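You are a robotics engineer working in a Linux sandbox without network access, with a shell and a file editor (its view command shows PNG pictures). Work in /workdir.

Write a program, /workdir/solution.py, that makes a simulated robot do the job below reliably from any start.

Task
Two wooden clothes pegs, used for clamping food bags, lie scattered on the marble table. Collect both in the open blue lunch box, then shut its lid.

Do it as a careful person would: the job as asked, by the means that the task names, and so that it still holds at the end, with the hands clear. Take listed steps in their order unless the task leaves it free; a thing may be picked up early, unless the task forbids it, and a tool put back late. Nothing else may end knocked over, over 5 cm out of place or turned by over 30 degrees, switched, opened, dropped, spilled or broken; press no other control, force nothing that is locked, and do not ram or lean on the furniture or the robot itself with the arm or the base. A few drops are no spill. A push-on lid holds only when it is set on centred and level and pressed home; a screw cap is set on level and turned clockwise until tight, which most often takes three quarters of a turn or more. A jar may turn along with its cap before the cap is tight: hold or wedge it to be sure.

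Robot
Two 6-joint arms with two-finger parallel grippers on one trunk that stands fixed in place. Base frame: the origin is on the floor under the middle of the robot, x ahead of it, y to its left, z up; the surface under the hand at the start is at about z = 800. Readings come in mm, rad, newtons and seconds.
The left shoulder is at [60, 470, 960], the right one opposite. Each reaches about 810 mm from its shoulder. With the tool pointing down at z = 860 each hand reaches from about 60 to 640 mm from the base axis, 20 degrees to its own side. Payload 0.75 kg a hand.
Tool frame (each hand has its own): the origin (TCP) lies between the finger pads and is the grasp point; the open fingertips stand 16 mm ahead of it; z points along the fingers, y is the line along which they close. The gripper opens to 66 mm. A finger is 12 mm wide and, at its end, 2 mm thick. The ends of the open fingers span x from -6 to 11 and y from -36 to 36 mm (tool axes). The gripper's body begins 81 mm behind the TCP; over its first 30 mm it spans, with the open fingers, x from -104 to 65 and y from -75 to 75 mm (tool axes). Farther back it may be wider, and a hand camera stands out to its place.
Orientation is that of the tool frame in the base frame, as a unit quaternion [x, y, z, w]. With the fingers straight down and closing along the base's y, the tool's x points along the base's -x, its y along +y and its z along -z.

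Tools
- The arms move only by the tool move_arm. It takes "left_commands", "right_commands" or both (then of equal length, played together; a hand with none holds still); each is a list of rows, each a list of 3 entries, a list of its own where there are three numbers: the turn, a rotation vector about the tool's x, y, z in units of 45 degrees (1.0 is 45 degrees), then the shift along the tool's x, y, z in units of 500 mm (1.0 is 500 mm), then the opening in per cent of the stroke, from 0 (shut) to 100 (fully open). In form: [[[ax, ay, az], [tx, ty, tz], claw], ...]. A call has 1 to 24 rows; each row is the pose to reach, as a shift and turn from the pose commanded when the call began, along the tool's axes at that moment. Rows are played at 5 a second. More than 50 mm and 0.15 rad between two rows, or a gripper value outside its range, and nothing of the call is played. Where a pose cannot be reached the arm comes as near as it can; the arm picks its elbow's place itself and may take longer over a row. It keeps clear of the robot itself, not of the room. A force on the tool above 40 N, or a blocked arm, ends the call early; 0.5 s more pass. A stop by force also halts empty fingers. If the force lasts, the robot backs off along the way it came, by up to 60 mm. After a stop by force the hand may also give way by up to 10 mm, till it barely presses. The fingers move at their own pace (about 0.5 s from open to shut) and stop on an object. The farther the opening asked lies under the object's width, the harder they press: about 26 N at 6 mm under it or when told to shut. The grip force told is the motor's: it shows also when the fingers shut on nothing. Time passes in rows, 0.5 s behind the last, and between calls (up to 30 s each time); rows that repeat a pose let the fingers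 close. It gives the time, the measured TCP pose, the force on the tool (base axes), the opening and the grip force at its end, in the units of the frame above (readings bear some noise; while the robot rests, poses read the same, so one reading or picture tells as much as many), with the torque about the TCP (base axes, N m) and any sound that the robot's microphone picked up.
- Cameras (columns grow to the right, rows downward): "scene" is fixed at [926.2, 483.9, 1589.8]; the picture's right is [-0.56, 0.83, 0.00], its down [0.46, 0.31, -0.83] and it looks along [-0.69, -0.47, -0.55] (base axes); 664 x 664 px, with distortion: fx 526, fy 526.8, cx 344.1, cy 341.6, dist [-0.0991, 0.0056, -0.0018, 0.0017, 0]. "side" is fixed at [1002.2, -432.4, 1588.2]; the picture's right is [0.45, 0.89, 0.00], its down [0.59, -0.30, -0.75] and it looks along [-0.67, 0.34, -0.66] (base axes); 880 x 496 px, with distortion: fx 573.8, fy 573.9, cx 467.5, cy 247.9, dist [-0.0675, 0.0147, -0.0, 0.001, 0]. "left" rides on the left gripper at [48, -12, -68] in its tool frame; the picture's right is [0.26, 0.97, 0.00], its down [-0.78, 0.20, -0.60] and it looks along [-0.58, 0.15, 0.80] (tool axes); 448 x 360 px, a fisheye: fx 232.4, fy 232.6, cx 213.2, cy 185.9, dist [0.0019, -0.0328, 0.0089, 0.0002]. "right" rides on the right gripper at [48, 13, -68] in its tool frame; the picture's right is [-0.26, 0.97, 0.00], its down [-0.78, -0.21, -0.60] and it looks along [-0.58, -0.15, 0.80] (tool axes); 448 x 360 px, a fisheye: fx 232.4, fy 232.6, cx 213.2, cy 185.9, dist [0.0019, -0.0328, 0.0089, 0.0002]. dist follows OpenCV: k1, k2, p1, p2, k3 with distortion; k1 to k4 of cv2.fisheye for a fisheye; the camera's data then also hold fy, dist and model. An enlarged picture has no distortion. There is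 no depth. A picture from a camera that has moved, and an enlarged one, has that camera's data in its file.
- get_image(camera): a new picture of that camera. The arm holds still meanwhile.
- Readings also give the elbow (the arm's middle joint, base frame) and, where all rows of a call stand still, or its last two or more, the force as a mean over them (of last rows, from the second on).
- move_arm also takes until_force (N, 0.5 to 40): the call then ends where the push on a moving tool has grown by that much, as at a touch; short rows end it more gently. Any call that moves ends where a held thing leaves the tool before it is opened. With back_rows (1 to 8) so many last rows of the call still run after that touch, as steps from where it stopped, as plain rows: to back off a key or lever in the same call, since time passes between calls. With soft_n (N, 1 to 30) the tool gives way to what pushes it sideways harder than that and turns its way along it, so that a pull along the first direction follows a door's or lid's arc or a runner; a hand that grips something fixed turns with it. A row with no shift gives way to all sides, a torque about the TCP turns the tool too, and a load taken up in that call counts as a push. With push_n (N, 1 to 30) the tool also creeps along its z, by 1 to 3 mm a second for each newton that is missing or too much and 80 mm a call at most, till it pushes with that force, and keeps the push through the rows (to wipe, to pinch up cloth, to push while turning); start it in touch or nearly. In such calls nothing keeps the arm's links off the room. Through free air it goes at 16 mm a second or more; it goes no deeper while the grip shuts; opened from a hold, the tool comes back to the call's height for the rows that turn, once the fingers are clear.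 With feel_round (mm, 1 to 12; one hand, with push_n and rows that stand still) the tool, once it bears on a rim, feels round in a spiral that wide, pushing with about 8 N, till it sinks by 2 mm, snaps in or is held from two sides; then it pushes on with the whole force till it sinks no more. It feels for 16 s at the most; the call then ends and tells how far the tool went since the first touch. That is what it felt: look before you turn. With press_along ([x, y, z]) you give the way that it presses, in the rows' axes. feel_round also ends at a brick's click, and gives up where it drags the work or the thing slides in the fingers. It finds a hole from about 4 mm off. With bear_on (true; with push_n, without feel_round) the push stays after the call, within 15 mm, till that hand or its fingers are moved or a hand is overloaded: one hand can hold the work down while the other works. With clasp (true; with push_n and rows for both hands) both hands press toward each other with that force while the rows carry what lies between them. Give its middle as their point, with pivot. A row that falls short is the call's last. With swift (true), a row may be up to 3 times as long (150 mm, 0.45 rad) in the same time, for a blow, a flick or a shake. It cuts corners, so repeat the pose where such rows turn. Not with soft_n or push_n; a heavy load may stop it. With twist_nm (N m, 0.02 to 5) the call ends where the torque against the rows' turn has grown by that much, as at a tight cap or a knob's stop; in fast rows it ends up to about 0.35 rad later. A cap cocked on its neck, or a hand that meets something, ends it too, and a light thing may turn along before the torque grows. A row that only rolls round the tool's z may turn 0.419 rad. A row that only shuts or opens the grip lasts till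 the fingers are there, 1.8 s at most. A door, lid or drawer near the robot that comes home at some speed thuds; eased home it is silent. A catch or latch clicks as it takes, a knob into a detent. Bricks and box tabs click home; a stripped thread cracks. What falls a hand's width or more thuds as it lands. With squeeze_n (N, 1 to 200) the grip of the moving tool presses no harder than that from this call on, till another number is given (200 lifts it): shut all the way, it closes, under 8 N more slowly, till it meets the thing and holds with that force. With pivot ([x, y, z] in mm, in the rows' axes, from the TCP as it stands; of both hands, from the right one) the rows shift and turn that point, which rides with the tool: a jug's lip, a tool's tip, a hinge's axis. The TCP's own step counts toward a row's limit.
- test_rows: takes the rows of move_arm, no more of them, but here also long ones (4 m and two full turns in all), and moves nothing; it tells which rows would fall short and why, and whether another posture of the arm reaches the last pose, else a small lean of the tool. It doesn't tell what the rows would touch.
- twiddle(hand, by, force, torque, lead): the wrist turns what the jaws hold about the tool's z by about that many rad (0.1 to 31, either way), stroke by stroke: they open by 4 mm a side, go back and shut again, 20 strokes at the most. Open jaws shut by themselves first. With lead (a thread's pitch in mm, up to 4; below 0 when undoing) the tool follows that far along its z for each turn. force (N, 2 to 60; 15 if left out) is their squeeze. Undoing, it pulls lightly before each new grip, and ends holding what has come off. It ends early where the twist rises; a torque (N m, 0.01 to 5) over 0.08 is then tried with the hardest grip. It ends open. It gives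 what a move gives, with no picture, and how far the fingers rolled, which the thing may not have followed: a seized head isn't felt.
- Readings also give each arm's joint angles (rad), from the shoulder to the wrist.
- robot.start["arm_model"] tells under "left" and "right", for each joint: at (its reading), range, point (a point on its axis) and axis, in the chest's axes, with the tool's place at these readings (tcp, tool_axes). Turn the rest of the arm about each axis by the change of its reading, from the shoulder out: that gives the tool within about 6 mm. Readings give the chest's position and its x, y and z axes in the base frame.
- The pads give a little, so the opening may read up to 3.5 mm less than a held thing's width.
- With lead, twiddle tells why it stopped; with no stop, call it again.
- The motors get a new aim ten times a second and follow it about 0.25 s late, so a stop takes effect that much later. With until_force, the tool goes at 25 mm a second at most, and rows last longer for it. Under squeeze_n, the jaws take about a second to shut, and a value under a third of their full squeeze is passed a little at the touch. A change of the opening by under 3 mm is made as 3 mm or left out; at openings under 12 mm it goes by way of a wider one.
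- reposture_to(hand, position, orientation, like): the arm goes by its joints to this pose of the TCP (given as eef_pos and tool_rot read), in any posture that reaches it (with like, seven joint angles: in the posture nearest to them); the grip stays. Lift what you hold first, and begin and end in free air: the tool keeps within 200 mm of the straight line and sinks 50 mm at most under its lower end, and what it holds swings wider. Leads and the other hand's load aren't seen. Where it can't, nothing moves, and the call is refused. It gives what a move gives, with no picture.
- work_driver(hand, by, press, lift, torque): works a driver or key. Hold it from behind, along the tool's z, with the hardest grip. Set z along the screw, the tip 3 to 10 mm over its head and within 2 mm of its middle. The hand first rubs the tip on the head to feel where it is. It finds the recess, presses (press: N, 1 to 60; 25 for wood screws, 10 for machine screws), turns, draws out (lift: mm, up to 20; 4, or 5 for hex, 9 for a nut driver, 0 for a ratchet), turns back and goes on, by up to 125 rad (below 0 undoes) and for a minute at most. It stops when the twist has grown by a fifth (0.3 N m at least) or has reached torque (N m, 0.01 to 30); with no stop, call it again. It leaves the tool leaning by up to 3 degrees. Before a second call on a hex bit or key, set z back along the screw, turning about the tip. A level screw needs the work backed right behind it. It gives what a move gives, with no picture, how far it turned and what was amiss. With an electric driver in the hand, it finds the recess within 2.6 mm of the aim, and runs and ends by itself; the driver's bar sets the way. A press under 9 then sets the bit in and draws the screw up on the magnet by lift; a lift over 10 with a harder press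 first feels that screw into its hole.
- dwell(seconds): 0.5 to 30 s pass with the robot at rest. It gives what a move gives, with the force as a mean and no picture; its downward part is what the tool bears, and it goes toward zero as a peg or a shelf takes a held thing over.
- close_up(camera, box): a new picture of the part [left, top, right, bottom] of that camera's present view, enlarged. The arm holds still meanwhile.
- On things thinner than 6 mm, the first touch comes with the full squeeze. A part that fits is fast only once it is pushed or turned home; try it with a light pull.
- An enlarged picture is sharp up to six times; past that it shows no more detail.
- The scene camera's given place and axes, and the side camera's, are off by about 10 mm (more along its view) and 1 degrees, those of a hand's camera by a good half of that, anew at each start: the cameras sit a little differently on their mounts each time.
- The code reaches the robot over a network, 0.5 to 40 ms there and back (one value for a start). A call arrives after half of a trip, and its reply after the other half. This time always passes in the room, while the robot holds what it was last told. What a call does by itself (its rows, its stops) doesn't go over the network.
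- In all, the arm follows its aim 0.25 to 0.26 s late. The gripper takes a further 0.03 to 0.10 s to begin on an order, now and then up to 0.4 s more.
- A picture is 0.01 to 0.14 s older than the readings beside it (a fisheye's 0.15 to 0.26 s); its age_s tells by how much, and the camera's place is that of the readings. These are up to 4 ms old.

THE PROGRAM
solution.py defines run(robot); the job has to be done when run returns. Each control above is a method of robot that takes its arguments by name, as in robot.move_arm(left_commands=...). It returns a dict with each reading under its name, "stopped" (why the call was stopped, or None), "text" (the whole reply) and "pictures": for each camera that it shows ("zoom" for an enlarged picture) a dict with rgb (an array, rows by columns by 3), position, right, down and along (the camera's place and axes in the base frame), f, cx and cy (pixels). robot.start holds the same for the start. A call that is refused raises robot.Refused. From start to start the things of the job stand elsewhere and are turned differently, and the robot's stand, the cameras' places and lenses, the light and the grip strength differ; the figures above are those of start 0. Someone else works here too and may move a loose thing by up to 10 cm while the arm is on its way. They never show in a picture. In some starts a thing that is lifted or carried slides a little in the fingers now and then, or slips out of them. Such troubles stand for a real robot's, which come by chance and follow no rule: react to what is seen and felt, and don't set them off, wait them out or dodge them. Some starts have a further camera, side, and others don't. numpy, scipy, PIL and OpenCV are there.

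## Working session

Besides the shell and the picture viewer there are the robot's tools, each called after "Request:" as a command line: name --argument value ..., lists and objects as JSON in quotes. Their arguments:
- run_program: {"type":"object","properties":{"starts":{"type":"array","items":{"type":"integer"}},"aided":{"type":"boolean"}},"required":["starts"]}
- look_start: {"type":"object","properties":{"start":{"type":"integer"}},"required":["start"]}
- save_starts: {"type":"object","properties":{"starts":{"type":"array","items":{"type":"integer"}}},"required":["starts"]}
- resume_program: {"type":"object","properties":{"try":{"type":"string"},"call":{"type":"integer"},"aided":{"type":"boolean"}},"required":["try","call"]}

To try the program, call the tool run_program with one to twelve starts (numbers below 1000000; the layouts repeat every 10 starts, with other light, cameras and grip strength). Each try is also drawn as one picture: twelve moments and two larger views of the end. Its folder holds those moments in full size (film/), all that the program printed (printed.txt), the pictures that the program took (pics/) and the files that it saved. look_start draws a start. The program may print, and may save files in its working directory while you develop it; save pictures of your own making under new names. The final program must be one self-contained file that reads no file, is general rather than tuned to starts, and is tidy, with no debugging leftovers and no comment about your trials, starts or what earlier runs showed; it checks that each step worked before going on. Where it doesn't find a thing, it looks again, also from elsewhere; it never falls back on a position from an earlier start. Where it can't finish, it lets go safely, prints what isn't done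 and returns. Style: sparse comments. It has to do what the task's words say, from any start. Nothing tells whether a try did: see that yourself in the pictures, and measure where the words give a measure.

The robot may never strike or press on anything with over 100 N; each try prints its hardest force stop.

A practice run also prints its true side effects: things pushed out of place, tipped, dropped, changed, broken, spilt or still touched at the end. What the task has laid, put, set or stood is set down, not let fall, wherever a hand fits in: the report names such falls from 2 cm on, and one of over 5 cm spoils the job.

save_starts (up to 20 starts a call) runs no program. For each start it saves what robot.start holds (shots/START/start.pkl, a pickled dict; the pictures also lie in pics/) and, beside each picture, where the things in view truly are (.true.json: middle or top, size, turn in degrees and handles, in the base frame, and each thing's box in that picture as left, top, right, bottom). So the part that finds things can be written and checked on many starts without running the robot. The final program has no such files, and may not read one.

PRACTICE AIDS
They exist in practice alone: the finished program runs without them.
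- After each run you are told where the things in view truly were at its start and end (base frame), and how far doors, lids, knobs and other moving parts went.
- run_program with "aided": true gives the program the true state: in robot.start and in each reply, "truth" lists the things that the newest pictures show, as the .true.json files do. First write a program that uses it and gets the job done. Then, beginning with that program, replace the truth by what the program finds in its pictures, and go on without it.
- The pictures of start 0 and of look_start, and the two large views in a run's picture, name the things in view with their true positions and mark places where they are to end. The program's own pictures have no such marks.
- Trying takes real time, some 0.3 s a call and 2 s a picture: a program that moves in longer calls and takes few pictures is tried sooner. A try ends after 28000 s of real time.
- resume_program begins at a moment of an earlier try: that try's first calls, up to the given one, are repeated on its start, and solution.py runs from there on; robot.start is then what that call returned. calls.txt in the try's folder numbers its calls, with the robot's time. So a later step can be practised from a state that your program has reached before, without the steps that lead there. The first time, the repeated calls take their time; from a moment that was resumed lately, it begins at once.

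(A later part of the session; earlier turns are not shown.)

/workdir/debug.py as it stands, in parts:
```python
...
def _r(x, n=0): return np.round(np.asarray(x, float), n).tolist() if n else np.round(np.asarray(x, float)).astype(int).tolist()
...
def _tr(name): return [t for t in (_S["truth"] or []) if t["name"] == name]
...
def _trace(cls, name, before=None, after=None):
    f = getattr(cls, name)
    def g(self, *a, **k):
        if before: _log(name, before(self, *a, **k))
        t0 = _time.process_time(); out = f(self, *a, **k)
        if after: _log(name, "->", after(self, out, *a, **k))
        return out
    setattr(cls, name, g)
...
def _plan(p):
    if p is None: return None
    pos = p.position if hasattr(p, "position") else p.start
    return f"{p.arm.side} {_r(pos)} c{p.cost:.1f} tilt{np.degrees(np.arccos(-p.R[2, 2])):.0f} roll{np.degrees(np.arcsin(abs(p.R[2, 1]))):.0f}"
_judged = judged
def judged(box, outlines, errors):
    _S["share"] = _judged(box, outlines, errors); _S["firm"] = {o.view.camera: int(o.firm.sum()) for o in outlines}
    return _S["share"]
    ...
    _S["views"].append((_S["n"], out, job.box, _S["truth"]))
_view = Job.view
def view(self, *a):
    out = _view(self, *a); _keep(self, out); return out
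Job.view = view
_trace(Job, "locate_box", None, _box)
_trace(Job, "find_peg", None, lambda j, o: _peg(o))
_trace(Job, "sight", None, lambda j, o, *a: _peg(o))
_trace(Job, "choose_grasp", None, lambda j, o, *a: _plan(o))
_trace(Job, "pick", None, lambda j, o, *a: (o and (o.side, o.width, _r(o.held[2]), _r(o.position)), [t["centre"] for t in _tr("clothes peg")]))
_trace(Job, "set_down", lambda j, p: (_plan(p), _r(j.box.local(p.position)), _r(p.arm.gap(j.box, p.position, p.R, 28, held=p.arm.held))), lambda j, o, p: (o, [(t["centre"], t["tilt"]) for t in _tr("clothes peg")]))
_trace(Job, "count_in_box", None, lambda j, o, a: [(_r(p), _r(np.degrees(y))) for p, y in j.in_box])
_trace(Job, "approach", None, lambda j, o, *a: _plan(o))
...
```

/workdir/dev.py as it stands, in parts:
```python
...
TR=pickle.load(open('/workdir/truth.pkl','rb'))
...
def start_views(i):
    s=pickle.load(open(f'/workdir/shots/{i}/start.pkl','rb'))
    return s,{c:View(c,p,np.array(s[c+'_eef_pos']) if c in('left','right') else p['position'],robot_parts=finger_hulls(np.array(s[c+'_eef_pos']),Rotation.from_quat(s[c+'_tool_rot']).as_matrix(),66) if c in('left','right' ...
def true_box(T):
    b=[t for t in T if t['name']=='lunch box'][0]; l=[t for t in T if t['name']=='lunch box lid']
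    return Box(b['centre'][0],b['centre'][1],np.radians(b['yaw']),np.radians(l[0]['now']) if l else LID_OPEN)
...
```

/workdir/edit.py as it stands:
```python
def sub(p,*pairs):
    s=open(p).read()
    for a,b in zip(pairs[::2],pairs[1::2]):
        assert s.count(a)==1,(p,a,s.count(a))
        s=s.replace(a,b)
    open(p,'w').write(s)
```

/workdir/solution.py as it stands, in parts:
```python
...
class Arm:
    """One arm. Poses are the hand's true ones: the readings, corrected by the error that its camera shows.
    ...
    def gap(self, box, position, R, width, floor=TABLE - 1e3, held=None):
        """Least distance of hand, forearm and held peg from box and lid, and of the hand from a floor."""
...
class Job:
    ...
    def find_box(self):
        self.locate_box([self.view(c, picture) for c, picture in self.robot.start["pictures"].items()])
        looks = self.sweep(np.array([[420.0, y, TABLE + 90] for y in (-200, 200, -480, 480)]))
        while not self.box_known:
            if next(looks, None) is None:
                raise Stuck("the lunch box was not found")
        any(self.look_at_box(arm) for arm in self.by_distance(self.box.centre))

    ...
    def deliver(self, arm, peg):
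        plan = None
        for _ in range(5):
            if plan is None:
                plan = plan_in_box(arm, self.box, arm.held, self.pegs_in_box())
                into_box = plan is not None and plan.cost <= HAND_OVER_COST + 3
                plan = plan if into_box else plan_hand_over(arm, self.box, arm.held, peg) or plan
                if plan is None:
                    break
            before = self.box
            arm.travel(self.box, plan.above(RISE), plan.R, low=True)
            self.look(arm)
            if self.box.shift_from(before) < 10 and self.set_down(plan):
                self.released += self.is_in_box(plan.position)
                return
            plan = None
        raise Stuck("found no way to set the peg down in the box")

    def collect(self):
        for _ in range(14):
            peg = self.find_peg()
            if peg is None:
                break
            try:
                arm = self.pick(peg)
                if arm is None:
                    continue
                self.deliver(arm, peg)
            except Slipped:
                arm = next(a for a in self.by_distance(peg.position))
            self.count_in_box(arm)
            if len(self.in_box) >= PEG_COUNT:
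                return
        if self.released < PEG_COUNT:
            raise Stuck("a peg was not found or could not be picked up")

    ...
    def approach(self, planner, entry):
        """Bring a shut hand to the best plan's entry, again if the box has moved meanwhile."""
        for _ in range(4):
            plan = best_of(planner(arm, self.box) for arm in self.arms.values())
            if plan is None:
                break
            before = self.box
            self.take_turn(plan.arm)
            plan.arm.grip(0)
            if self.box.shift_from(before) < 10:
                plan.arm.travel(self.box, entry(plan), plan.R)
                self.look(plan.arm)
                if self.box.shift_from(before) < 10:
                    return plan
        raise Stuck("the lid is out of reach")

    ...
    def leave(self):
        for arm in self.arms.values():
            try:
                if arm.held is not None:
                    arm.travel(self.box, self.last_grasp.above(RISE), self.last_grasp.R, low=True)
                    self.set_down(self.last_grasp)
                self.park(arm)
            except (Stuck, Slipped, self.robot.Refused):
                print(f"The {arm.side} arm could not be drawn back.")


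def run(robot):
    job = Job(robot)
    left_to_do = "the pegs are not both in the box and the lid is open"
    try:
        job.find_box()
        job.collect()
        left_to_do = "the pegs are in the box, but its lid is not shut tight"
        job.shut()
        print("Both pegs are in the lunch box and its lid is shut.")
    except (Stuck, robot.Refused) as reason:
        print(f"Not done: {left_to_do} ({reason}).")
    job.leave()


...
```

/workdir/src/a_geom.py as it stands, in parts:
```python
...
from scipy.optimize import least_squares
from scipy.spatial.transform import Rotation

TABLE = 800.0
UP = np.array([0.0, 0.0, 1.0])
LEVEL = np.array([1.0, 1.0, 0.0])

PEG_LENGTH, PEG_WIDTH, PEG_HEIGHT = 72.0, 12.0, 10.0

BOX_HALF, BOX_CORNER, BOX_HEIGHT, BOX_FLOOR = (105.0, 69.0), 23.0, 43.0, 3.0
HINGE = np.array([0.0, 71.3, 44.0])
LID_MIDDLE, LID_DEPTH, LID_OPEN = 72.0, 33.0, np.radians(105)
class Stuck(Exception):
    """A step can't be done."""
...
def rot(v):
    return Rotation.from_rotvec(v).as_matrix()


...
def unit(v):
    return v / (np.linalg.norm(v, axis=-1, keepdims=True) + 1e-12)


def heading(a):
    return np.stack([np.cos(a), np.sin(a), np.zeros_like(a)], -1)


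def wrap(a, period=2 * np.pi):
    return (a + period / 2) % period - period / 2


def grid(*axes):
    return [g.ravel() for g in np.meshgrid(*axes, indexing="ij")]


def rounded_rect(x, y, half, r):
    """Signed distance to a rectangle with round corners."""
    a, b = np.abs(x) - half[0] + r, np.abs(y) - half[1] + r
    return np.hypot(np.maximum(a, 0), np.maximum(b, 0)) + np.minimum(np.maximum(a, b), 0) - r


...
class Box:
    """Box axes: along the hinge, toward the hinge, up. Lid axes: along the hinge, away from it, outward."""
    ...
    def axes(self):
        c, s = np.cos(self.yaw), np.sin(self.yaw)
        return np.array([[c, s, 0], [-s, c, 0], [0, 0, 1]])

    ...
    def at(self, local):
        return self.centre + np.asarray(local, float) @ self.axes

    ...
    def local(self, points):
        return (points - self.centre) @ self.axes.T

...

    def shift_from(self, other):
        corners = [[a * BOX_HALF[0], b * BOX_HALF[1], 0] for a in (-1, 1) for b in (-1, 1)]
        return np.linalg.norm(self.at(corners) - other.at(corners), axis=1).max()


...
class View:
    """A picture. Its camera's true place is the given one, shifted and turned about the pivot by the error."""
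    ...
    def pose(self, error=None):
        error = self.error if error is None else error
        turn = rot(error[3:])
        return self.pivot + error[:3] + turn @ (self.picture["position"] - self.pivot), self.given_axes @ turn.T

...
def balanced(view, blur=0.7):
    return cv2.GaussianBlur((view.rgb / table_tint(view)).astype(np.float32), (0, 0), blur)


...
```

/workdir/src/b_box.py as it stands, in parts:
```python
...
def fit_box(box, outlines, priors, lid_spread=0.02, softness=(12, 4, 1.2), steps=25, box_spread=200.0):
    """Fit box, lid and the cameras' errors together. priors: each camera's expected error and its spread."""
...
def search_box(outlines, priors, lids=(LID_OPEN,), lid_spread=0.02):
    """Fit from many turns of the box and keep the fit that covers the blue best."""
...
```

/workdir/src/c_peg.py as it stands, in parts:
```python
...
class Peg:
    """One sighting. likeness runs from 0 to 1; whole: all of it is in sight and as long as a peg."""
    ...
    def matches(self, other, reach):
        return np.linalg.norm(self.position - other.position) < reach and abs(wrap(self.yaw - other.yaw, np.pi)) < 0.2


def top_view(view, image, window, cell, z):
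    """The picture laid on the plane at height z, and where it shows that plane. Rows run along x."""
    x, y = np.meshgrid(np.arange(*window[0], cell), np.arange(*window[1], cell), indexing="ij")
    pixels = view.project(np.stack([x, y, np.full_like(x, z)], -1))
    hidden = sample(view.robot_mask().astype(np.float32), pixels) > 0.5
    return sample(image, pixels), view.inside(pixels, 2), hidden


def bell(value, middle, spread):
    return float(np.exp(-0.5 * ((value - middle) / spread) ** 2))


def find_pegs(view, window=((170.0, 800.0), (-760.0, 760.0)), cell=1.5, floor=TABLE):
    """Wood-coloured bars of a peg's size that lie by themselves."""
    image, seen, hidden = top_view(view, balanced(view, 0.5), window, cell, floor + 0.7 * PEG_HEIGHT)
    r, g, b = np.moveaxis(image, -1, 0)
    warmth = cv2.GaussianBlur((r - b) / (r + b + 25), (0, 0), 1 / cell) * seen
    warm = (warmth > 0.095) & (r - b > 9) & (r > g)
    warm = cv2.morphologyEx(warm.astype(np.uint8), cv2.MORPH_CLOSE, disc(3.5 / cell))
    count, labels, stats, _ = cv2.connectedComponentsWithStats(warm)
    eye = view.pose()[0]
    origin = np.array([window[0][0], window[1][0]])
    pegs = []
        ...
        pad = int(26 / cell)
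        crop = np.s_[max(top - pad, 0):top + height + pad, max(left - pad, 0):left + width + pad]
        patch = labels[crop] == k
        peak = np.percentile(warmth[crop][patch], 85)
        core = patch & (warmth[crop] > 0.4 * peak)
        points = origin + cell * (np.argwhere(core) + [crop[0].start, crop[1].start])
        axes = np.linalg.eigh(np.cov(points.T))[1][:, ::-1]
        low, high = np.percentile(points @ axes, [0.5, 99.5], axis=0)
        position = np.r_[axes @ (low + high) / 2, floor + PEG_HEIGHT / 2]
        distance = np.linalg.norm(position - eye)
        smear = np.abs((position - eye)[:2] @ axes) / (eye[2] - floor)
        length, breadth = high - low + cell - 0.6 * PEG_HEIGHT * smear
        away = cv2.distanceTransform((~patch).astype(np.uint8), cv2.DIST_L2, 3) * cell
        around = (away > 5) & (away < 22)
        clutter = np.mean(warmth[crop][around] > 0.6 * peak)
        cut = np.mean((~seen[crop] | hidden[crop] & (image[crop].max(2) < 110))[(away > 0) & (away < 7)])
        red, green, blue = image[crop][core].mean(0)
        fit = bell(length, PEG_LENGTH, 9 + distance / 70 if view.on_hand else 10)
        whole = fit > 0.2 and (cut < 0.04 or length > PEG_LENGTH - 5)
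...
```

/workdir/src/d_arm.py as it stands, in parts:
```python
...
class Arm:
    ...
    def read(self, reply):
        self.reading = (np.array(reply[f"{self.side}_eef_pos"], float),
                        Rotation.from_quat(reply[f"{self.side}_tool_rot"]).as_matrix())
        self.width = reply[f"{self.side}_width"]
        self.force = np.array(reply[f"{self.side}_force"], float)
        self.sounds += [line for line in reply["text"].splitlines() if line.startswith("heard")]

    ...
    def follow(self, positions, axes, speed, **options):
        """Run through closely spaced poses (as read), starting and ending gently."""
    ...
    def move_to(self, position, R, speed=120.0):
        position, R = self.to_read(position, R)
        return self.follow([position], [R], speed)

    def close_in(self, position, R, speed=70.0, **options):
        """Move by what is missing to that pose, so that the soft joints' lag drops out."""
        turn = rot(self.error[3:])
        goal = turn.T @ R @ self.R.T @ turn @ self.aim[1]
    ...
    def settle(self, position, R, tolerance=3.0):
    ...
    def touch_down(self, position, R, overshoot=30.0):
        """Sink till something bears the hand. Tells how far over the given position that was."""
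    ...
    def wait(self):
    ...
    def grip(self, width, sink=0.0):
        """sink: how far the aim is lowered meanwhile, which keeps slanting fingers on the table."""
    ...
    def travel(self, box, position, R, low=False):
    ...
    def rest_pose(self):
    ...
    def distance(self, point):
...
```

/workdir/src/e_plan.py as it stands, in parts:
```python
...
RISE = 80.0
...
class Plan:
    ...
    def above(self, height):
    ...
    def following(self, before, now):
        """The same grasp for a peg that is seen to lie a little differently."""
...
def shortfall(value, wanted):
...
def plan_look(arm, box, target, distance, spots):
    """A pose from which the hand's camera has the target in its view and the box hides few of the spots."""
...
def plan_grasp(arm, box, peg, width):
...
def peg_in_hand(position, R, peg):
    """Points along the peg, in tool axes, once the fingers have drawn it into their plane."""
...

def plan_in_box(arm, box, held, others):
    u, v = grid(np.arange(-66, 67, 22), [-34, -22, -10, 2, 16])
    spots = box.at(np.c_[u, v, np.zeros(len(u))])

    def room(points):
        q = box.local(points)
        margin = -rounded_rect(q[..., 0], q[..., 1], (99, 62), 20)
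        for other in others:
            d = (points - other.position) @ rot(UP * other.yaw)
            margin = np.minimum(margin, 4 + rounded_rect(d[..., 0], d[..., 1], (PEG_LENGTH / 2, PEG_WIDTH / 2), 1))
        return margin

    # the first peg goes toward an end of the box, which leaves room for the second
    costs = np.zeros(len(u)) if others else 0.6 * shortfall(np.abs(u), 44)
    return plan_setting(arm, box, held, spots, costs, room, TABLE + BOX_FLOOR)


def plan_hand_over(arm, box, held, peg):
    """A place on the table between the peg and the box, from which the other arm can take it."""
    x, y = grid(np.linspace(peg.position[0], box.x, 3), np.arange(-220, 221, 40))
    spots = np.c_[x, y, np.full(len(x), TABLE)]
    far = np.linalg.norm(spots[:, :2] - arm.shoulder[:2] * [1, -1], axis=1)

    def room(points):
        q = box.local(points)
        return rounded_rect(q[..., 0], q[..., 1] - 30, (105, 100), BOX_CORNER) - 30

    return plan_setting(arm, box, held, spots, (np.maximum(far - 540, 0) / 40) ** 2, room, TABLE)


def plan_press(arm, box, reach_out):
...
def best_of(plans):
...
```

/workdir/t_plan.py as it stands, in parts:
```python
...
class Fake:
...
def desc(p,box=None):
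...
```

View /workdir/v/a.png

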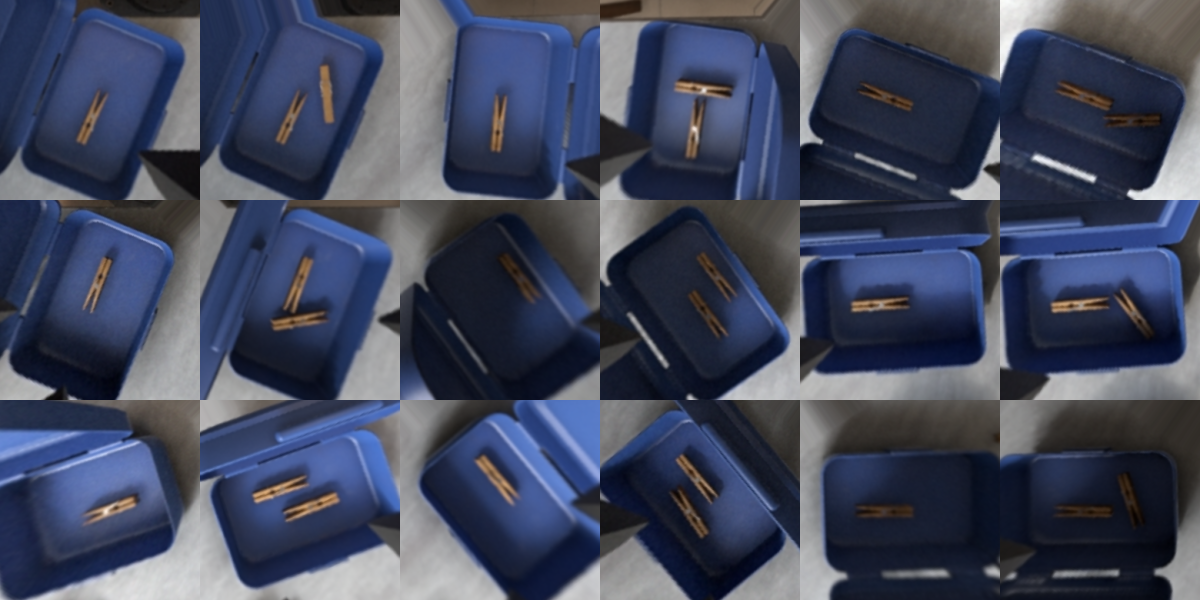

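```bash
cd /workdir && python - <<'EOF'
from edit import sub
s=open('src/c_peg.py').read()
s+='''

def wood_in_box(view, box, cell=2.0):
    """The wood-coloured cells of the box's floor, in the box's axes."""
    window = ((box.x - 120, box.x + 120), (box.y - 120, box.y + 120))
    image, seen, hidden = top_view(view, balanced(view, 0.5), window, cell, TABLE + BOX_FLOOR + 0.7 * PEG_HEIGHT)
    r, _, b = np.moveaxis(image, -1, 0)
    cells = np.argwhere(((r - b) / (r + b + 25) > 0.05) & seen & ~hidden) * cell + [box.x - 120, box.y - 120]
    cells = box.local(np.c_[cells, np.full(len(cells), TABLE)])[:, :2]
    cells = cells[rounded_rect(*cells.T, BOX_INSIDE, BOX_CORNER) < 0]
    return cells, min(round(len(cells) * cell ** 2 / PEG_AREA), 2)
'''
open('src/c_peg.py','w').write(s)
sub('src/a_geom.py','''PEG_LENGTH, PEG_WIDTH, PEG_HEIGHT = 72.0, 12.0, 10.0

BOX_HALF, BOX_CORNER, BOX_HEIGHT, BOX_FLOOR = (105.0, 69.0), 23.0, 43.0, 3.0
''','''PEG_LENGTH, PEG_WIDTH, PEG_HEIGHT, PEG_AREA = 72.0, 12.0, 10.0, 1000.0

BOX_HALF, BOX_INSIDE, BOX_CORNER, BOX_HEIGHT, BOX_FLOOR = (105.0, 69.0), (99.0, 62.0), 23.0, 43.0, 4.0
''','''    def shift_from(self, other):''','''    def covers(self, point):
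        return rounded_rect(*self.local(point)[:2], BOX_HALF, BOX_CORNER) < 0

    def shift_from(self, other):''')
sub('src/c_peg.py','''cell=1.5, floor=TABLE):''','''cell=1.5):''','''cell, floor + 0.7 * PEG_HEIGHT)''','''cell, TABLE + 0.7 * PEG_HEIGHT)''',
'''floor + PEG_HEIGHT / 2]''','''TABLE + PEG_HEIGHT / 2]''','''(eye[2] - floor)''','''(eye[2] - TABLE)''')
sub('src/e_plan.py','''def plan_in_box(arm, box, held, others):
''','''def plan_in_box(arm, box, held, taken):
    """taken: cells of the box's floor on which something lies already."""
''','''        margin = -rounded_rect(q[..., 0], q[..., 1], (99, 62), 20)
        for other in others:
            d = (points - other.position) @ rot(UP * other.yaw)
            margin = np.minimum(margin, 4 + rounded_rect(d[..., 0], d[..., 1], (PEG_LENGTH / 2, PEG_WIDTH / 2), 1))
        return margin
''','''        margin = -rounded_rect(q[..., 0], q[..., 1], BOX_INSIDE, BOX_CORNER)
        return np.minimum(margin, 3 + KDTree(taken).query(q[..., :2])[0]) if len(taken) else margin
''','''    costs = np.zeros(len(u)) if others else 0.6 * shortfall(np.abs(u), 44)''','''    costs = np.zeros(len(u)) if len(taken) else 0.6 * shortfall(np.abs(u), 44)''')
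sub('src/a_geom.py','''from scipy.spatial.transform''','''from scipy.spatial import KDTree
from scipy.spatial.transform''')
EOF
cat > src/f_job.py <<'EOF'


# ---------------------------------------------------------------- what the cameras tell

FIXED_SPREAD = np.array([7, 7, 7, 0.012, 0.012, 0.012])
HAND_SPREAD = np.array([7, 7, 7, 0.05, 0.05, 0.04])
NEARLY_SHUT = np.radians(12)


class Scene:
    """Takes the pictures, and keeps the box and the cameras' errors up to date."""

    def __init__(self, robot, arms):
        self.robot, self.arms = robot, arms
        self.fixed = [c for c in ("scene", "side") if c in robot.start["pictures"]]
        self.priors = {c: (np.zeros(6), FIXED_SPREAD) for c in self.fixed}
        self.box = Box(5e3, 0, 0)
        self.box_found = self.lid_touched = False

    def view(self, camera, picture=None):
        arm = self.arms.get(camera)
        if picture is None:
            if arm:
                arm.wait()
            picture = self.robot.get_image(camera=camera)["pictures"][camera]
        if arm:
            return View(camera, picture, arm.reading[0], arm.error, arm.parts(True))
        parts = [part for other in self.arms.values() for part in other.parts(False)]
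        return View(camera, picture, np.array(picture["position"]), self.priors[camera][0], parts)

    def look(self, arm=None, calibrate=False):
        """New views, the arm's own first. calibrate: its camera has the whole box in view."""
        views = [self.view(c) for c in ([arm.side] if arm else []) + self.fixed]
        errors = self.locate_box(views)
        if calibrate and arm.side in errors:
            if not any(other.calibrated for other in self.arms.values()):
                self.priors.update({c: (errors[c], FIXED_SPREAD / 12) for c in self.fixed if c in errors})
            arm.calibrated = True
        return views

    def locate_box(self, views):
        outlines = [o for o in map(Outline, views) if o.firm.sum() >= 15]
        if not outlines:
            return {}
        priors = dict(self.priors)
        priors.update({side: (arm.error, HAND_SPREAD * (0.4 if arm.calibrated else 1)) for side, arm in self.arms.items()})
        lids, lid_spread = ([self.box.lid, 1.2, 0.04], 1.0) if self.lid_touched else ([LID_OPEN], 0.02)
        fits = [fit_box(replace(self.box, lid=lid), outlines, priors, lid_spread)[:2] for lid in lids if self.box_found]
        shares = [judged(box, outlines, errors) for box, errors in fits]
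        if max(shares, default=0) < 0.88:
            fits.append(search_box(outlines, priors, lids, lid_spread))
            shares.append(judged(fits[-1][0], outlines, fits[-1][1]))
        box, errors = fits[np.argmax(shares)]
        if max(shares) < 0.6:
            judged(box, outlines, {camera: prior[0] for camera, prior in priors.items()})
            return {}
        judged(box, outlines, errors)
        if box.lid < NEARLY_SHUT:  # a shut box looks the same from front and back
            box.yaw = self.box.yaw + wrap(box.yaw - self.box.yaw, np.pi)
        self.box, self.box_found = box, True
        for side in errors.keys() & self.arms.keys():
            self.arms[side].error = errors[side]
        return errors

    def loose_pegs(self, views):
        """Sightings outside the box. A hand's camera counts for less from afar."""
        pegs = []
        for view in views:
            for peg in find_pegs(view):
                if view.on_hand:
                    peg.likeness *= bell(max(np.linalg.norm(peg.position - view.pivot), 330), 330, 130)
                pegs.append(peg)
        return [peg for peg in pegs if not self.box.covers(peg.position)]

    def sight(self, view, peg):
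        """The peg as a hand's camera shows it from close by."""
        x, y, _ = peg.position
        pegs = find_pegs(view, ((x - 190, x + 190), (y - 190, y + 190)), 1.0)
        pegs = [p for p in pegs if p.whole and p.likeness > 0.45 and not self.box.covers(p.position)]
        return min(pegs, key=lambda p: np.linalg.norm(p.position - peg.position), default=None)

    def blind_spots(self):
        """Places on the table that the box hides from the fixed cameras."""
        eyes = [self.robot.start["pictures"][c]["position"] for c in self.fixed]
        return [self.box.centre + 170 * unit((self.box.centre - eye) * LEVEL) for eye in eyes] + [self.box.at([0, 170, 0])]


# ---------------------------------------------------------------- the job

PEG_COUNT = 2
GRASP_WIDTH, RELEASE_WIDTH = 42.0, 28.0
HAND_OVER_COST = 14.0
SURE = 0.8


class Job:
    def __init__(self, robot):
        self.robot = robot
        self.sounds = []
        self.arms = {side: Arm(robot, side, self.sounds) for side in ("left", "right")}
        self.scene = Scene(robot, self.arms)
        self.active = None
        self.taken = np.zeros((0, 2))
        self.seen_in_box = self.laid_in_box = 0
        self.misses = []
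        self.last_grasp = None

    @property
    def box(self):
        return self.scene.box

    def park(self, arm):
        position, R = arm.rest_pose()
        if np.linalg.norm(arm.position - position) > 40:
            arm.travel(self.box, position, R)

    def make_way(self, arm):
        for other in self.arms.values():
            if other is not arm:
                self.park(other)
        self.active = arm

    def take_turn(self, arm):
        self.make_way(arm)
        if not arm.calibrated:
            self.look_into_box([arm])

    def nearest_first(self, point):
        return sorted(self.arms.values(), key=lambda arm: arm.distance(point))

    # ---- looking about

    def look_from(self, arms, target, distance, spots, calibrate=False):
        for arm in arms:
            plan = plan_look(arm, self.box, target, distance, spots)
            if plan:
                self.make_way(arm)
                arm.travel(self.box, plan.position, plan.R)
                return self.scene.look(arm, calibrate)
        return []

    def look_into_box(self, arms):
        u, v = grid([-70, 0, 70], [-35, 0, 35])
        return self.look_from(arms, self.box.at([0, 15, 40]), 270.0, self.box.at(np.c_[u, v, np.full(9, 8)]), True)

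    def look_over(self, place):
        spots = place + 5 * UP + 35 * heading(np.arange(6) * np.pi / 3)
        return self.look_from(self.nearest_first(place), place, 230.0, spots)

    def find_box(self):
        self.scene.locate_box([self.scene.view(c, picture) for c, picture in self.robot.start["pictures"].items()])
        for y in (-200, 200, -480, 480):
            if not self.scene.box_found:
                self.look_over(np.array([420, y, TABLE + 90]))
        if not self.scene.box_found:
            raise Stuck("the lunch box was not found")
        self.look_into_box(self.nearest_first(self.box.centre))

    def candidates(self, views):
        pegs = self.scene.loose_pegs(views)
        pegs = [peg for peg in pegs if sum(np.linalg.norm(peg.position - p) < 30 for p in self.misses) < 3]
        return sorted(pegs, key=lambda peg: -peg.likeness)

    def find_peg(self):
        pegs = self.candidates(self.scene.look(self.active))
        if not pegs or pegs[0].likeness < SURE:
            self.make_way(None)
            pegs = self.candidates(self.scene.look())
        if pegs and pegs[0].likeness >= SURE:
            return pegs[0]
        places = [peg.position * LEVEL + TABLE * UP for peg in pegs[:3] if peg.likeness > 0.25]
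        places += self.scene.blind_spots() + [np.array([410, y, TABLE]) for y in (-520, -260, 0, 260, 520)]
        best = None
        for place in places:
            for peg in self.candidates(self.look_over(place)[:1])[:1]:
                if peg.likeness >= SURE:
                    return peg
                if peg.whole and peg.likeness > (best.likeness if best else 0.5):
                    best = peg
        return best

    def count_in_box(self):
        views = self.look_into_box([self.active] + self.nearest_first(self.box.centre))[:1]
        if not views:
            self.make_way(None)
            views = self.scene.look()
        self.taken, self.seen_in_box = max((wood_in_box(view, self.box) for view in views), key=lambda found: len(found[0]))

    # ---- pegs

    def choose_grasp(self, peg):
        plans = []
        for arm in self.arms.values():
            grasp = plan_grasp(arm, self.box, peg, GRASP_WIDTH)
            if grasp:
                put = plan_in_box(arm, self.box, peg_in_hand(grasp.position, grasp.R, peg), self.taken)
                plans.append(replace(grasp, cost=grasp.cost + min(put.cost if put else np.inf, HAND_OVER_COST)))
        return best_of(plans)

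    def pick(self, peg):
        """Come down on the peg in steps, looking between them. Tells whether it is held."""
        for _ in range(4):
            plan = self.choose_grasp(peg)
            if plan is None:
                break
            arm = plan.arm
            self.take_turn(arm)
            box = self.box
            arm.travel(box, plan.above(RISE), plan.R)
            arm.grip(GRASP_WIDTH)
            seen = self.scene.sight(self.scene.look(arm)[0], peg)
            if seen and seen.matches(peg, 28) and self.box.shift_from(box) < 10:
                plan, peg = plan.following(peg, seen), seen
                arm.close_in(plan.above(RISE - 15), plan.R)
                arm.close_in(plan.above(32), plan.R)
                seen = self.scene.sight(self.scene.view(arm.side), peg)
                if seen and seen.matches(peg, 15) and self.grasp(plan.following(peg, seen), seen):
                    return True
                arm.move_to(plan.above(RISE), plan.R)
                self.scene.look()
            if seen is None:
                break
            peg = seen
        self.misses.append(peg.position)
        return False

    def grasp(self, plan, peg):
        arm = plan.arm
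        arm.close_in(plan.above(16), plan.R)
        arm.touch_down(plan.position, plan.R)
        arm.grip(0, sink=6 + 25 * abs(plan.R[2, 1]))
        if not 5 < arm.width < 19:
            arm.grip(GRASP_WIDTH, sink=-10)
            return False
        arm.held, self.last_grasp = peg_in_hand(arm.position, arm.R, peg), plan
        arm.move_to(plan.above(RISE), plan.R, 80.0)
        return True

    def set_down(self, plan, slack):
        """From over the plan's pose. The fingers open only where the hand gets within slack of it."""
        arm = plan.arm
        arm.settle(plan.above(RISE - 10), plan.R)
        arm.close_in(plan.above(45), plan.R)
        arm.close_in(plan.above(22), plan.R)
        if arm.touch_down(plan.position, plan.R) < slack:
            arm.held = None
            arm.grip(RELEASE_WIDTH)
        arm.move_to(plan.above(RISE), plan.R, 70.0)
        return arm.held is None

    def deliver(self, arm):
        for attempt in range(5):
            box = self.box
            plan = plan_in_box(arm, box, arm.held, self.taken)
            if plan is None or plan.cost > HAND_OVER_COST + 3:
                plan = plan_hand_over(arm, box, arm.held, self.last_grasp.position) or plan
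            if plan is None:
                break
            arm.travel(box, plan.above(RISE), plan.R, low=True)
            self.scene.look(arm)
            if self.box.shift_from(box) < 10 and self.set_down(plan, 12 + 3 * attempt):
                self.laid_in_box += box.covers(plan.position)
                return
        raise Stuck("found no way to set the peg down in the box")

    def collect(self):
        for _ in range(12):
            peg = self.find_peg()
            if peg is None:
                break
            try:
                if not self.pick(peg):
                    continue
                self.deliver(self.active)
            except Slipped:
                pass
            self.count_in_box()
            if self.seen_in_box >= PEG_COUNT:
                return
        self.count_in_box()
        if max(self.seen_in_box, self.laid_in_box) < PEG_COUNT:
            raise Stuck("a peg was not found or could not be picked up")

    # ---- the lid

    def approach(self, planner, entry):
        """Bring a shut hand to the best plan's entry, and do it again if the box has moved meanwhile."""
        for _ in range(4):
            box = self.box
            plan = best_of(planner(arm, box) for arm in self.arms.values())
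            if plan is None:
                break
            self.take_turn(plan.arm)
            plan.arm.grip(0)
            plan.arm.travel(self.box, entry(plan), plan.R)
            self.scene.look(plan.arm)
            if self.box.shift_from(box) < 10:
                return plan
        raise Stuck("the lid is out of reach")

    def swing_lid(self):
        stroke = self.approach(plan_stroke, lambda plan: plan.entry)
        arm = stroke.arm
        arm.close_in((stroke.entry + stroke.start) / 2, stroke.R)
        arm.settle(stroke.start, stroke.R)
        self.scene.lid_touched = True
        arm.follow(arm.aim[0] + stroke.arc - arm.position, [arm.aim[1]] * len(stroke.arc), 45.0)
        arm.move_to(stroke.arc[-1] + 50 * UP, stroke.R)
        self.scene.look()

    def clicked(self):
        return any("click" in sound for sound in self.sounds)

    def press_lid(self, reach_out):
        plan = self.approach(lambda arm, box: plan_press(arm, box, reach_out), lambda plan: plan.position + RISE * UP)
        arm = plan.arm
        arm.close_in(plan.position + 45 * UP, plan.R)
        arm.close_in(plan.position + 20 * UP, plan.R)
        arm.touch_down(plan.position, plan.R)
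        for _ in range(14):
            if self.clicked() or arm.force[2] > 36 or arm.follow([arm.aim[0] - 4 * UP], [arm.aim[1]], 15.0):
                break
        arm.move_to(arm.position + RISE * UP, plan.R, 70.0)
        self.scene.look()

    def shut(self):
        self.sounds.clear()
        reaches = [114.0, 122.0, 106.0, 122.0]
        for _ in range(9):
            if self.box.lid > NEARLY_SHUT:
                self.swing_lid()
            elif self.clicked():
                return
            elif reaches:
                self.press_lid(reaches.pop(0))
        raise Stuck("the lid did not come down" if self.box.lid > NEARLY_SHUT else "its catch did not click")

    def leave(self):
        for arm in self.arms.values():
            try:
                if arm.held is not None:
                    arm.travel(self.box, self.last_grasp.above(RISE), self.last_grasp.R, low=True)
                    self.set_down(self.last_grasp, 20)
                self.park(arm)
            except (Stuck, Slipped, self.robot.Refused):
                print(f"The {arm.side} arm could not be drawn back.")


def run(robot):
    job = Job(robot)
    left_to_do = "the pegs are not both in the box and its lid is open"
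    try:
        job.find_box()
        job.collect()
        left_to_do = "the pegs are in the box, but its lid is not shut tight"
        job.shut()
        print("Both pegs are in the lunch box and its lid is shut.")
    except (Stuck, robot.Refused) as reason:
        print(f"Not done: {left_to_do} ({reason}).")
    job.leave()
EOF
python - <<'EOF'
import sys; sys.path.insert(0,'/workdir')
from edit import sub
sub('/workdir/src/e_plan.py','def plan_hand_over(arm, box, held, peg):','def plan_hand_over(arm, box, held, origin):','np.linspace(peg.position[0], box.x, 3)','np.linspace(origin[0], box.x, 3)')
sub('/workdir/debug.py','''_view = Job.view''','''_view = Scene.view''','''Job.view = view''','''Scene.view = view''','''_trace(Job, "locate_box"''','''_trace(Scene, "locate_box"''','''_trace(Job, "sight"''','''_trace(Scene, "sight"''',
'''_trace(Job, "pick", None, lambda j, o, *a: (o and (o.side, o.width, _r(o.held[2]), _r(o.position)), [t["centre"] for t in _tr("clothes peg")]))''',
'''_trace(Job, "grasp", None, lambda j, o, p, *a: (o, p.arm.side, p.arm.width, o and _r(p.arm.held[2]), o and _r(p.arm.position + p.arm.R @ p.arm.held[2]), [_r(t["centre"]) for t in _tr("clothes peg")]))''',
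'''lambda j, p: (_plan(p)''','''lambda j, p, s: (_plan(p)''','''lambda j, o, p: (o, [(t["centre"], t["tilt"])''','''lambda j, o, p, s: (o, [(_r(t["centre"]), t["tilt"])''',
'''lambda j, o, a: [(_r(p), _r(np.degrees(y))) for p, y in j.in_box])''','''lambda j, o: (j.seen_in_box, 4 * len(j.taken)))''',
'''np.arccos(-p.R[2, 2])''','''np.arccos(min(1, -p.R[2, 2]))''')
EOF
./build.sh; cat > t_mc.py <<'EOF'
from dev import *
from t_plan import Fake, desc
rng=np.random.default_rng(int(sys.argv[1])); res=[]
for i in range(10):
    s,V=start_views(i); box=true_box(TR[i]); arms=[Arm(Fake(s),n,[]) for n in('left','right')]
    for t in [t for t in TR[i] if t['name']=='clothes peg']:
        for k in range(5):
            while True:
                p=np.array(t['centre'])+rng.uniform(60,100)*heading(rng.uniform(0,6.3)); yaw=np.radians(t['yaw'])+rng.normal()*0.3
                pts=p+np.outer(np.linspace(-36,36,5),heading(yaw)); q=box.local(pts); d=rounded_rect(q[:,0],q[:,1],BOX_HALF,23).min()
                if d>15: break
            peg=Peg(p,yaw,72,1,True); out=[]; best=99
            for a in arms:
                g=plan_grasp(a,box,peg,42)
                if g is None: continue
                put=plan_in_box(a,box,peg_in_hand(g.position,g.R,peg),[])
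                out.append(f"{desc(g)[:26]} gap{a.gap(box,g.position,g.R,42):.0f} put {put and round(put.cost,1)}"); best=min(best,g.cost+(put.cost if put else 30))
            res.append(best)
            if best>24: print(i,p[:2].round(),'local',box.local(p)[:2].round(),'d',round(d),out,flush=True)
print(np.percentile(res,[50,75,90]),np.mean(np.array(res)>=99))
EOF
export OMP_NUM_THREADS=1 OPENBLAS_NUM_THREADS=1; time python t_mc.py 0
```

```text
1376 solution.py
0 [ 372. -439.] local [-87. 116.] d 23 ['r c21.2 tilt38 rl24 sp109  gap7 put 3.1']
5 [ 519. -107.] local [-261.  -73.] d 132 ['r c0.5 tilt7 rl6 sp27 q[-0 gap102 put None']
7 [520. -15.] local [  81. -114.] d 28 ['l c15.4 tilt30 rl24 sp18 q gap10 put 9.9']
[ 3.69948579  7.24297183 12.69260159] 0.0
real	0m31.781s
user	0m30.024s
sys	0m1.506s
```

Request:
run_program --starts '[20,21,22,23,24,25,26,27,28,29]' --aided true

```text
start 20: the program ran to its end; ended at 135 s after 109 calls; force stops 0; side effects: none; picture: runs/010_start20/film.png
truly, at the start (base frame, mm): clothes peg middle [404.0, -16.0, 805.0], turned 146.0 degrees; lunch box middle [334.0, -299.0, 821.0], turned 158.0 degrees; clothes peg middle [435.0, -495.0, 805.0], turned 129.0 degrees; lunch box lid middle [292.0, -402.0, 910.0], turned to 105.0 degrees (shut 0.0, open 105.0); dial middle [570.0, 420.0, 848.0], turned to 0.0 degrees (shut 0.0, open 355.0); kitchen timer middle [570.0, 420.0, 817.0], turned -102.0 degrees; banana middle [550.0, 580.0, 819.0], turned -78.0 degrees; lolly stick middle [564.0, -435.0, 821.0], turned -87.0 degrees; lolly stick middle [584.0, -435.0, 821.0], turned -92.0 degrees; lolly stick middle [605.0, -435.0, 821.0], turned -88.0 degrees; saucer middle [595.0, -435.0, 810.0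], turned -90.0 degrees; lolly stick middle [626.0, -435.0, 821.0], turned -94.0 degrees; teaspoon middle [580.0, -570.0, 807.0], turned 5.0 degrees; milk jug middle [700.0, 610.0, 850.0], turned 110.0 degrees; ramekin middle [730.0, 450.0, 823.0], turned -90.0 degrees
truly, at the end (base frame, mm): clothes peg middle [357.0, -316.0, 809.0], turned -24.0 degrees; lunch box middle [335.0, -299.0, 821.0], turned 158.0 degrees; lunch box lid middle [336.0, -296.0, 867.0], turned to -0.0 degrees (shut 0.0, open 105.0); banana middle [550.0, 580.0, 819.0], turned -78.0 degrees; dial middle [570.0, 420.0, 848.0], turned to 0.0 degrees (shut 0.0, open 355.0); kitchen timer middle [570.0, 420.0, 817.0], turned -102.0 degrees; lolly stick middle [564.0, -435.0, 821.0], turned -87.0 degrees; lolly stick middle [584.0, -435.0, 821.0], turned -92.0 degrees; teaspoon middle [580.0, -570.0, 807.0], turned 5.0 degrees; lolly stick middle [605.0, -435.0, 821.0], turned -88.0 degrees; saucer middle [595.0, -435.0, 810.0], turned -90.0 degrees
truly, parts that move: lunch box lid turns from 0 (shut) to 105 (open) degrees: 105 at the start, -0 to 105 on the way, -0 at the end; dial turns from 0 (shut) to 355 (open) degrees: 0 at the start, 0 to 0 on the way, 0 at the end
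Both pegs are in the lunch box and its lid is shut.

start 21: the program ran to its end; ended at 155 s after 126 calls; force stops 0; side effects: none; picture: runs/010_start21/film.png
truly, at the start (base frame, mm): clothes peg middle [456.0, 343.0, 805.0], turned -41.0 degrees; lunch box middle [437.0, -56.0, 821.0], turned -7.0 degrees; clothes peg middle [465.0, -248.0, 805.0], turned 73.0 degrees; lunch box lid middle [451.0, 55.0, 910.0], turned to 105.0 degrees (shut 0.0, open 105.0)
truly, at the end (base frame, mm): clothes peg middle [397.0, -85.0, 809.0], turned -23.0 degrees; lunch box middle [437.0, -59.0, 821.0], turned -8.0 degrees; lunch box lid middle [437.0, -62.0, 867.0], turned to -0.0 degrees (shut 0.0, open 105.0)
truly, parts that move: lunch box lid turns from 0 (shut) to 105 (open) degrees: 105 at the start, -0 to 105 on the way, -0 at the end; dial turns from 0 (shut) to 355 (open) degrees: 0 at the start, 0 to 0 on the way, 0 at the end; linen drawer slides from 0 (shut) to 340 (open) mm: 0 at the start, 0 to 0 on the way, 0 at the end; cutlery drawer slides from 0 (shut) to 340 (open) mm: 0 at the start, 0 to 0 on the way, 0 at the end
Both pegs are in the lunch box and its lid is shut.

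start 22: the program ran to its end; ended at 144 s after 115 calls; force stops 0; side effects: none; picture: runs/010_start22/film.png
truly, at the start (base frame, mm): clothes peg middle [445.0, 291.0, 805.0], turned -137.0 degrees; lunch box middle [411.0, -50.0, 821.0], turned -111.0 degrees; clothes peg middle [484.0, -251.0, 805.0], turned -37.0 degrees; lunch box lid middle [516.0, -90.0, 910.0], turned to 105.0 degrees (shut 0.0, open 105.0)
truly, at the end (base frame, mm): clothes peg middle [439.0, -8.0, 809.0], turned 101.0 degrees; lunch box middle [409.0, -50.0, 821.0], turned -110.0 degrees; clothes peg middle [402.0, -71.0, 809.0], turned 70.0 degrees; lunch box lid middle [407.0, -49.0, 867.0], turned to -0.0 degrees (shut 0.0, open 105.0); dial middle [620.0, 520.0, 848.0], turned to 0.0 degrees (shut 0.0, open 355.0); kitchen timer middle [620.0, 520.0, 817.0], turned -102.0 degrees; banana middle [600.0, 680.0, 819.0], turned -78.0 degrees
truly, parts that move: lunch box lid turns from 0 (shut) to 105 (open) degrees: 105 at the start, -0 to 105 on the way, -0 at the end; dial turns from 0 (shut) to 355 (open) degrees: 0 at the start, 0 to 0 on the way, 0 at the end
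Both pegs are in the lunch box and its lid is shut.

start 23: the program ran to its end; ended at 166 s after 124 calls; force stops 0; side effects: none; picture: runs/010_start23/film.png
truly, at the start (base frame, mm): clothes peg middle [386.0, 278.0, 805.0], turned 167.0 degrees; lunch box middle [346.0, 3.0, 821.0], turned 158.0 degrees; clothes peg middle [472.0, -180.0, 805.0], turned 158.0 degrees; lunch box lid middle [304.0, -101.0, 910.0], turned to 105.0 degrees (shut 0.0, open 105.0)
truly, at the end (base frame, mm): lunch box middle [344.0, 8.0, 821.0], turned 158.0 degrees; lunch box lid middle [345.0, 11.0, 867.0], turned to -0.0 degrees (shut 0.0, open 105.0); kitchen timer middle [570.0, 470.0, 817.0], turned -102.0 degrees; lolly stick middle [564.0, -385.0, 821.0], turned -87.0 degrees; teaspoon middle [580.0, -520.0, 807.0], turned 5.0 degrees; lolly stick middle [584.0, -385.0, 821.0], turned -92.0 degrees
truly, parts that move: lunch box lid turns from 0 (shut) to 105 (open) degrees: 105 at the start, -0 to 105 on the way, -0 at the end; dial turns from 0 (shut) to 355 (open) degrees: 0 at the start, 0 to 0 on the way, 0 at the end
Both pegs are in the lunch box and its lid is shut.

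start 24: the program ran to its end; ended at 147 s after 114 calls; force stops 0; side effects: none; picture: runs/010_start24/film.png
truly, at the start (base frame, mm): clothes peg middle [279.0, 256.0, 805.0], turned 171.0 degrees; lunch box middle [367.0, 106.0, 821.0], turned -146.0 degrees; clothes peg middle [456.0, -158.0, 805.0], turned 114.0 degrees; lunch box lid middle [430.0, 14.0, 910.0], turned to 105.0 degrees (shut 0.0, open 105.0); cutlery drawer middle [457.0, 345.0, 698.0], slid to 0.0 (shut 0.0, open 340.0); dial middle [570.0, 520.0, 848.0], turned to 0.0 degrees (shut 0.0, open 355.0); spoon middle [669.0, 246.0, 857.0], turned -50.0 degrees; kitchen timer middle [570.0, 520.0, 817.0], turned -102.0 degrees
truly, at the end (base frame, mm): lunch box middle [362.0, 113.0, 821.0], turned -146.0 degrees; lunch box lid middle [361.0, 115.0, 867.0], turned to -0.0 degrees (shut 0.0, open 105.0); kitchen timer middle [570.0, 520.0, 817.0], turned -102.0 degrees
truly, parts that move: lunch box lid turns from 0 (shut) to 105 (open) degrees: 105 at the start, -0 to 105 on the way, -0 at the end; cutlery drawer slides from 0 (shut) to 340 (open) mm: 0 at the start, 0 to 0 on the way, 0 at the end; dial turns from 0 (shut) to 355 (open) degrees: 0 at the start, 0 to 0 on the way, 0 at the end; linen drawer slides from 0 (shut) to 340 (open) mm: 0 at the start, 0 to 0 on the way, 0 at the end
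Both pegs are in the lunch box and its lid is shut.

start 25: the program ran to its end; ended at 161 s after 136 calls; force stops 0; side effects: none; picture: runs/010_start25/film.png
truly, at the start (base frame, mm): clothes peg middle [561.0, 273.0, 805.0], turned -91.0 degrees; lunch box middle [432.0, 150.0, 821.0], turned 93.0 degrees; clothes peg middle [460.0, -39.0, 805.0], turned -7.0 degrees; lunch box lid middle [320.0, 144.0, 910.0], turned to 105.0 degrees (shut 0.0, open 105.0); dial middle [620.0, 470.0, 848.0], turned to 0.0 degrees (shut 0.0, open 355.0); kitchen timer middle [620.0, 470.0, 817.0], turned -102.0 degrees; spoon middle [719.0, 196.0, 857.0], turned -50.0 degrees
truly, at the end (base frame, mm): lunch box middle [433.0, 149.0, 821.0], turned 93.0 degrees; lunch box lid middle [435.0, 150.0, 867.0], turned to -0.0 degrees (shut 0.0, open 105.0); dial middle [620.0, 470.0, 848.0], turned to 0.0 degrees (shut 0.0, open 355.0); banana middle [600.0, 630.0, 819.0], turned -78.0 degrees; kitchen timer middle [620.0, 470.0, 817.0], turned -102.0 degrees
truly, parts that move: lunch box lid turns from 0 (shut) to 105 (open) degrees: 105 at the start, -0 to 105 on the way, -0 at the end; dial turns from 0 (shut) to 355 (open) degrees: 0 at the start, 0 to 0 on the way, 0 at the end; cutlery drawer slides from 0 (shut) to 340 (open) mm: 0 at the start, 0 to 0 on the way, 0 at the end
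Both pegs are in the lunch box and its lid is shut.

start 26: the program ran to its end; ended at 150 s after 114 calls; force stops 1, the hardest at 46 N; side effects: none; picture: runs/010_start26/film.png
truly, at the start (base frame, mm): clothes peg middle [468.0, 72.0, 805.0], turned -23.0 degrees; lunch box middle [367.0, -124.0, 821.0], turned -50.0 degrees; clothes peg middle [289.0, -427.0, 805.0], turned 162.0 degrees; lunch box lid middle [452.0, -51.0, 910.0], turned to 105.0 degrees (shut 0.0, open 105.0); dial middle [570.0, 520.0, 848.0], turned to 0.0 degrees (shut 0.0, open 355.0); kitchen timer middle [570.0, 520.0, 817.0], turned -102.0 degrees; banana middle [550.0, 680.0, 819.0], turned -78.0 degrees; lolly stick middle [564.0, -335.0, 821.0], turned -87.0 degrees; lolly stick middle [584.0, -335.0, 821.0], turned -92.0 degrees; lolly stick middle [605.0, -335.0, 821.0], turned -88.0 degrees; saucer middle [595.0, -335.0, 810.0], turned -90.0 degrees; lolly stick middle [626.0, -335.0, 821.0], turned -94.0 degrees
truly, at the end (base frame, mm): clothes peg middle [335.0, -118.0, 809.0], turned -141.0 degrees; lunch box middle [361.0, -122.0, 821.0], turned -51.0 degrees; lunch box lid middle [359.0, -123.0, 867.0], turned to -0.0 degrees (shut 0.0, open 105.0); dial middle [570.0, 520.0, 848.0], turned to 0.0 degrees (shut 0.0, open 355.0); kitchen timer middle [570.0, 520.0, 817.0], turned -102.0 degrees; banana middle [550.0, 680.0, 819.0], turned -78.0 degrees; teaspoon middle [580.0, -470.0, 807.0], turned 5.0 degrees; lolly stick middle [564.0, -335.0, 821.0], turned -87.0 degrees
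truly, parts that move: lunch box lid turns from 0 (shut) to 105 (open) degrees: 105 at the start, -0 to 105 on the way, -0 at the end; dial turns from 0 (shut) to 355 (open) degrees: 0 at the start, 0 to 0 on the way, 0 at the end
Both pegs are in the lunch box and its lid is shut.

start 27: the program ran to its end; ended at 140 s after 112 calls; force stops 0; side effects: none; picture: runs/010_start27/film.png
truly, at the start (base frame, mm): clothes peg middle [537.0, 56.0, 805.0], turned 132.0 degrees; lunch box middle [439.0, -128.0, 821.0], turned 109.0 degrees; clothes peg middle [358.0, -337.0, 805.0], turned -176.0 degrees; lunch box lid middle [334.0, -165.0, 910.0], turned to 105.0 degrees (shut 0.0, open 105.0); lolly stick middle [614.0, -435.0, 821.0], turned -87.0 degrees; lolly stick middle [634.0, -435.0, 821.0], turned -92.0 degrees
truly, at the end (base frame, mm): clothes peg middle [453.0, -95.0, 809.0], turned 112.0 degrees; lunch box middle [437.0, -124.0, 821.0], turned 111.0 degrees; lunch box lid middle [440.0, -123.0, 867.0], turned to -0.0 degrees (shut 0.0, open 105.0); dial middle [620.0, 420.0, 848.0], turned to 0.0 degrees (shut 0.0, open 355.0); lolly stick middle [614.0, -435.0, 821.0], turned -87.0 degrees
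truly, parts that move: lunch box lid turns from 0 (shut) to 105 (open) degrees: 105 at the start, -0 to 105 on the way, -0 at the end; dial turns from 0 (shut) to 355 (open) degrees: 0 at the start, 0 to 0 on the way, 0 at the end; linen drawer slides from 0 (shut) to 340 (open) mm: 0 at the start, 0 to 0 on the way, 0 at the end
Both pegs are in the lunch box and its lid is shut.

start 28: the program ran to its end; ended at 173 s after 133 calls; force stops 0; side effects: none; picture: runs/010_start28/film.png
truly, at the start (base frame, mm): clothes peg middle [432.0, 292.0, 805.0], turned -101.0 degrees; lunch box middle [421.0, 19.0, 821.0], turned 39.0 degrees; clothes peg middle [468.0, -217.0, 805.0], turned -51.0 degrees; lunch box lid middle [351.0, 106.0, 910.0], turned to 105.0 degrees (shut 0.0, open 105.0)
truly, at the end (base frame, mm): lunch box middle [422.0, 17.0, 821.0], turned 39.0 degrees; lunch box lid middle [424.0, 15.0, 867.0], turned to -0.0 degrees (shut 0.0, open 105.0); dial middle [620.0, 520.0, 848.0], turned to 0.0 degrees (shut 0.0, open 355.0); kitchen timer middle [620.0, 520.0, 817.0], turned -102.0 degrees; banana middle [600.0, 680.0, 819.0], turned -78.0 degrees
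truly, parts that move: lunch box lid turns from 0 (shut) to 105 (open) degrees: 105 at the start, -0 to 105 on the way, -0 at the end; dial turns from 0 (shut) to 355 (open) degrees: 0 at the start, 0 to 0 on the way, 0 at the end; linen drawer slides from 0 (shut) to 340 (open) mm: 0 at the start, 0 to 0 on the way, 0 at the end
Both pegs are in the lunch box and its lid is shut.

start 29: the program ran to its end; ended at 151 s after 121 calls; force stops 0; side effects: none; picture: runs/010_start29/film.png
truly, at the start (base frame, mm): clothes peg middle [380.0, 153.0, 805.0], turned -83.0 degrees; lunch box middle [465.0, -11.0, 821.0], turned -88.0 degrees; clothes peg middle [419.0, -174.0, 805.0], turned -11.0 degrees; lunch box lid middle [577.0, -8.0, 910.0], turned to 105.0 degrees (shut 0.0, open 105.0)
truly, at the end (base frame, mm): clothes peg middle [475.0, 15.0, 809.0], turned 180.0 degrees; lunch box middle [466.0, -4.0, 821.0], turned -89.0 degrees; clothes peg middle [474.0, -25.0, 809.0], turned 166.0 degrees; lunch box lid middle [464.0, -4.0, 867.0], turned to -0.0 degrees (shut 0.0, open 105.0); dial middle [620.0, 570.0, 848.0], turned to 0.0 degrees (shut 0.0, open 355.0); kitchen timer middle [620.0, 570.0, 817.0], turned -102.0 degrees
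truly, parts that move: lunch box lid turns from 0 (shut) to 105 (open) degrees: 105 at the start, -0 to 105 on the way, -0 at the end; cutlery drawer slides from 0 (shut) to 340 (open) mm: 0 at the start, 0 to 0 on the way, 0 at the end; linen drawer slides from 0 (shut) to 340 (open) mm: 0 at the start, 0 to 0 on the way, 0 at the end; dial turns from 0 (shut) to 355 (open) degrees: 0 at the start, 0 to 0 on the way, 0 at the end
Both pegs are in the lunch box and its lid is shut.
```

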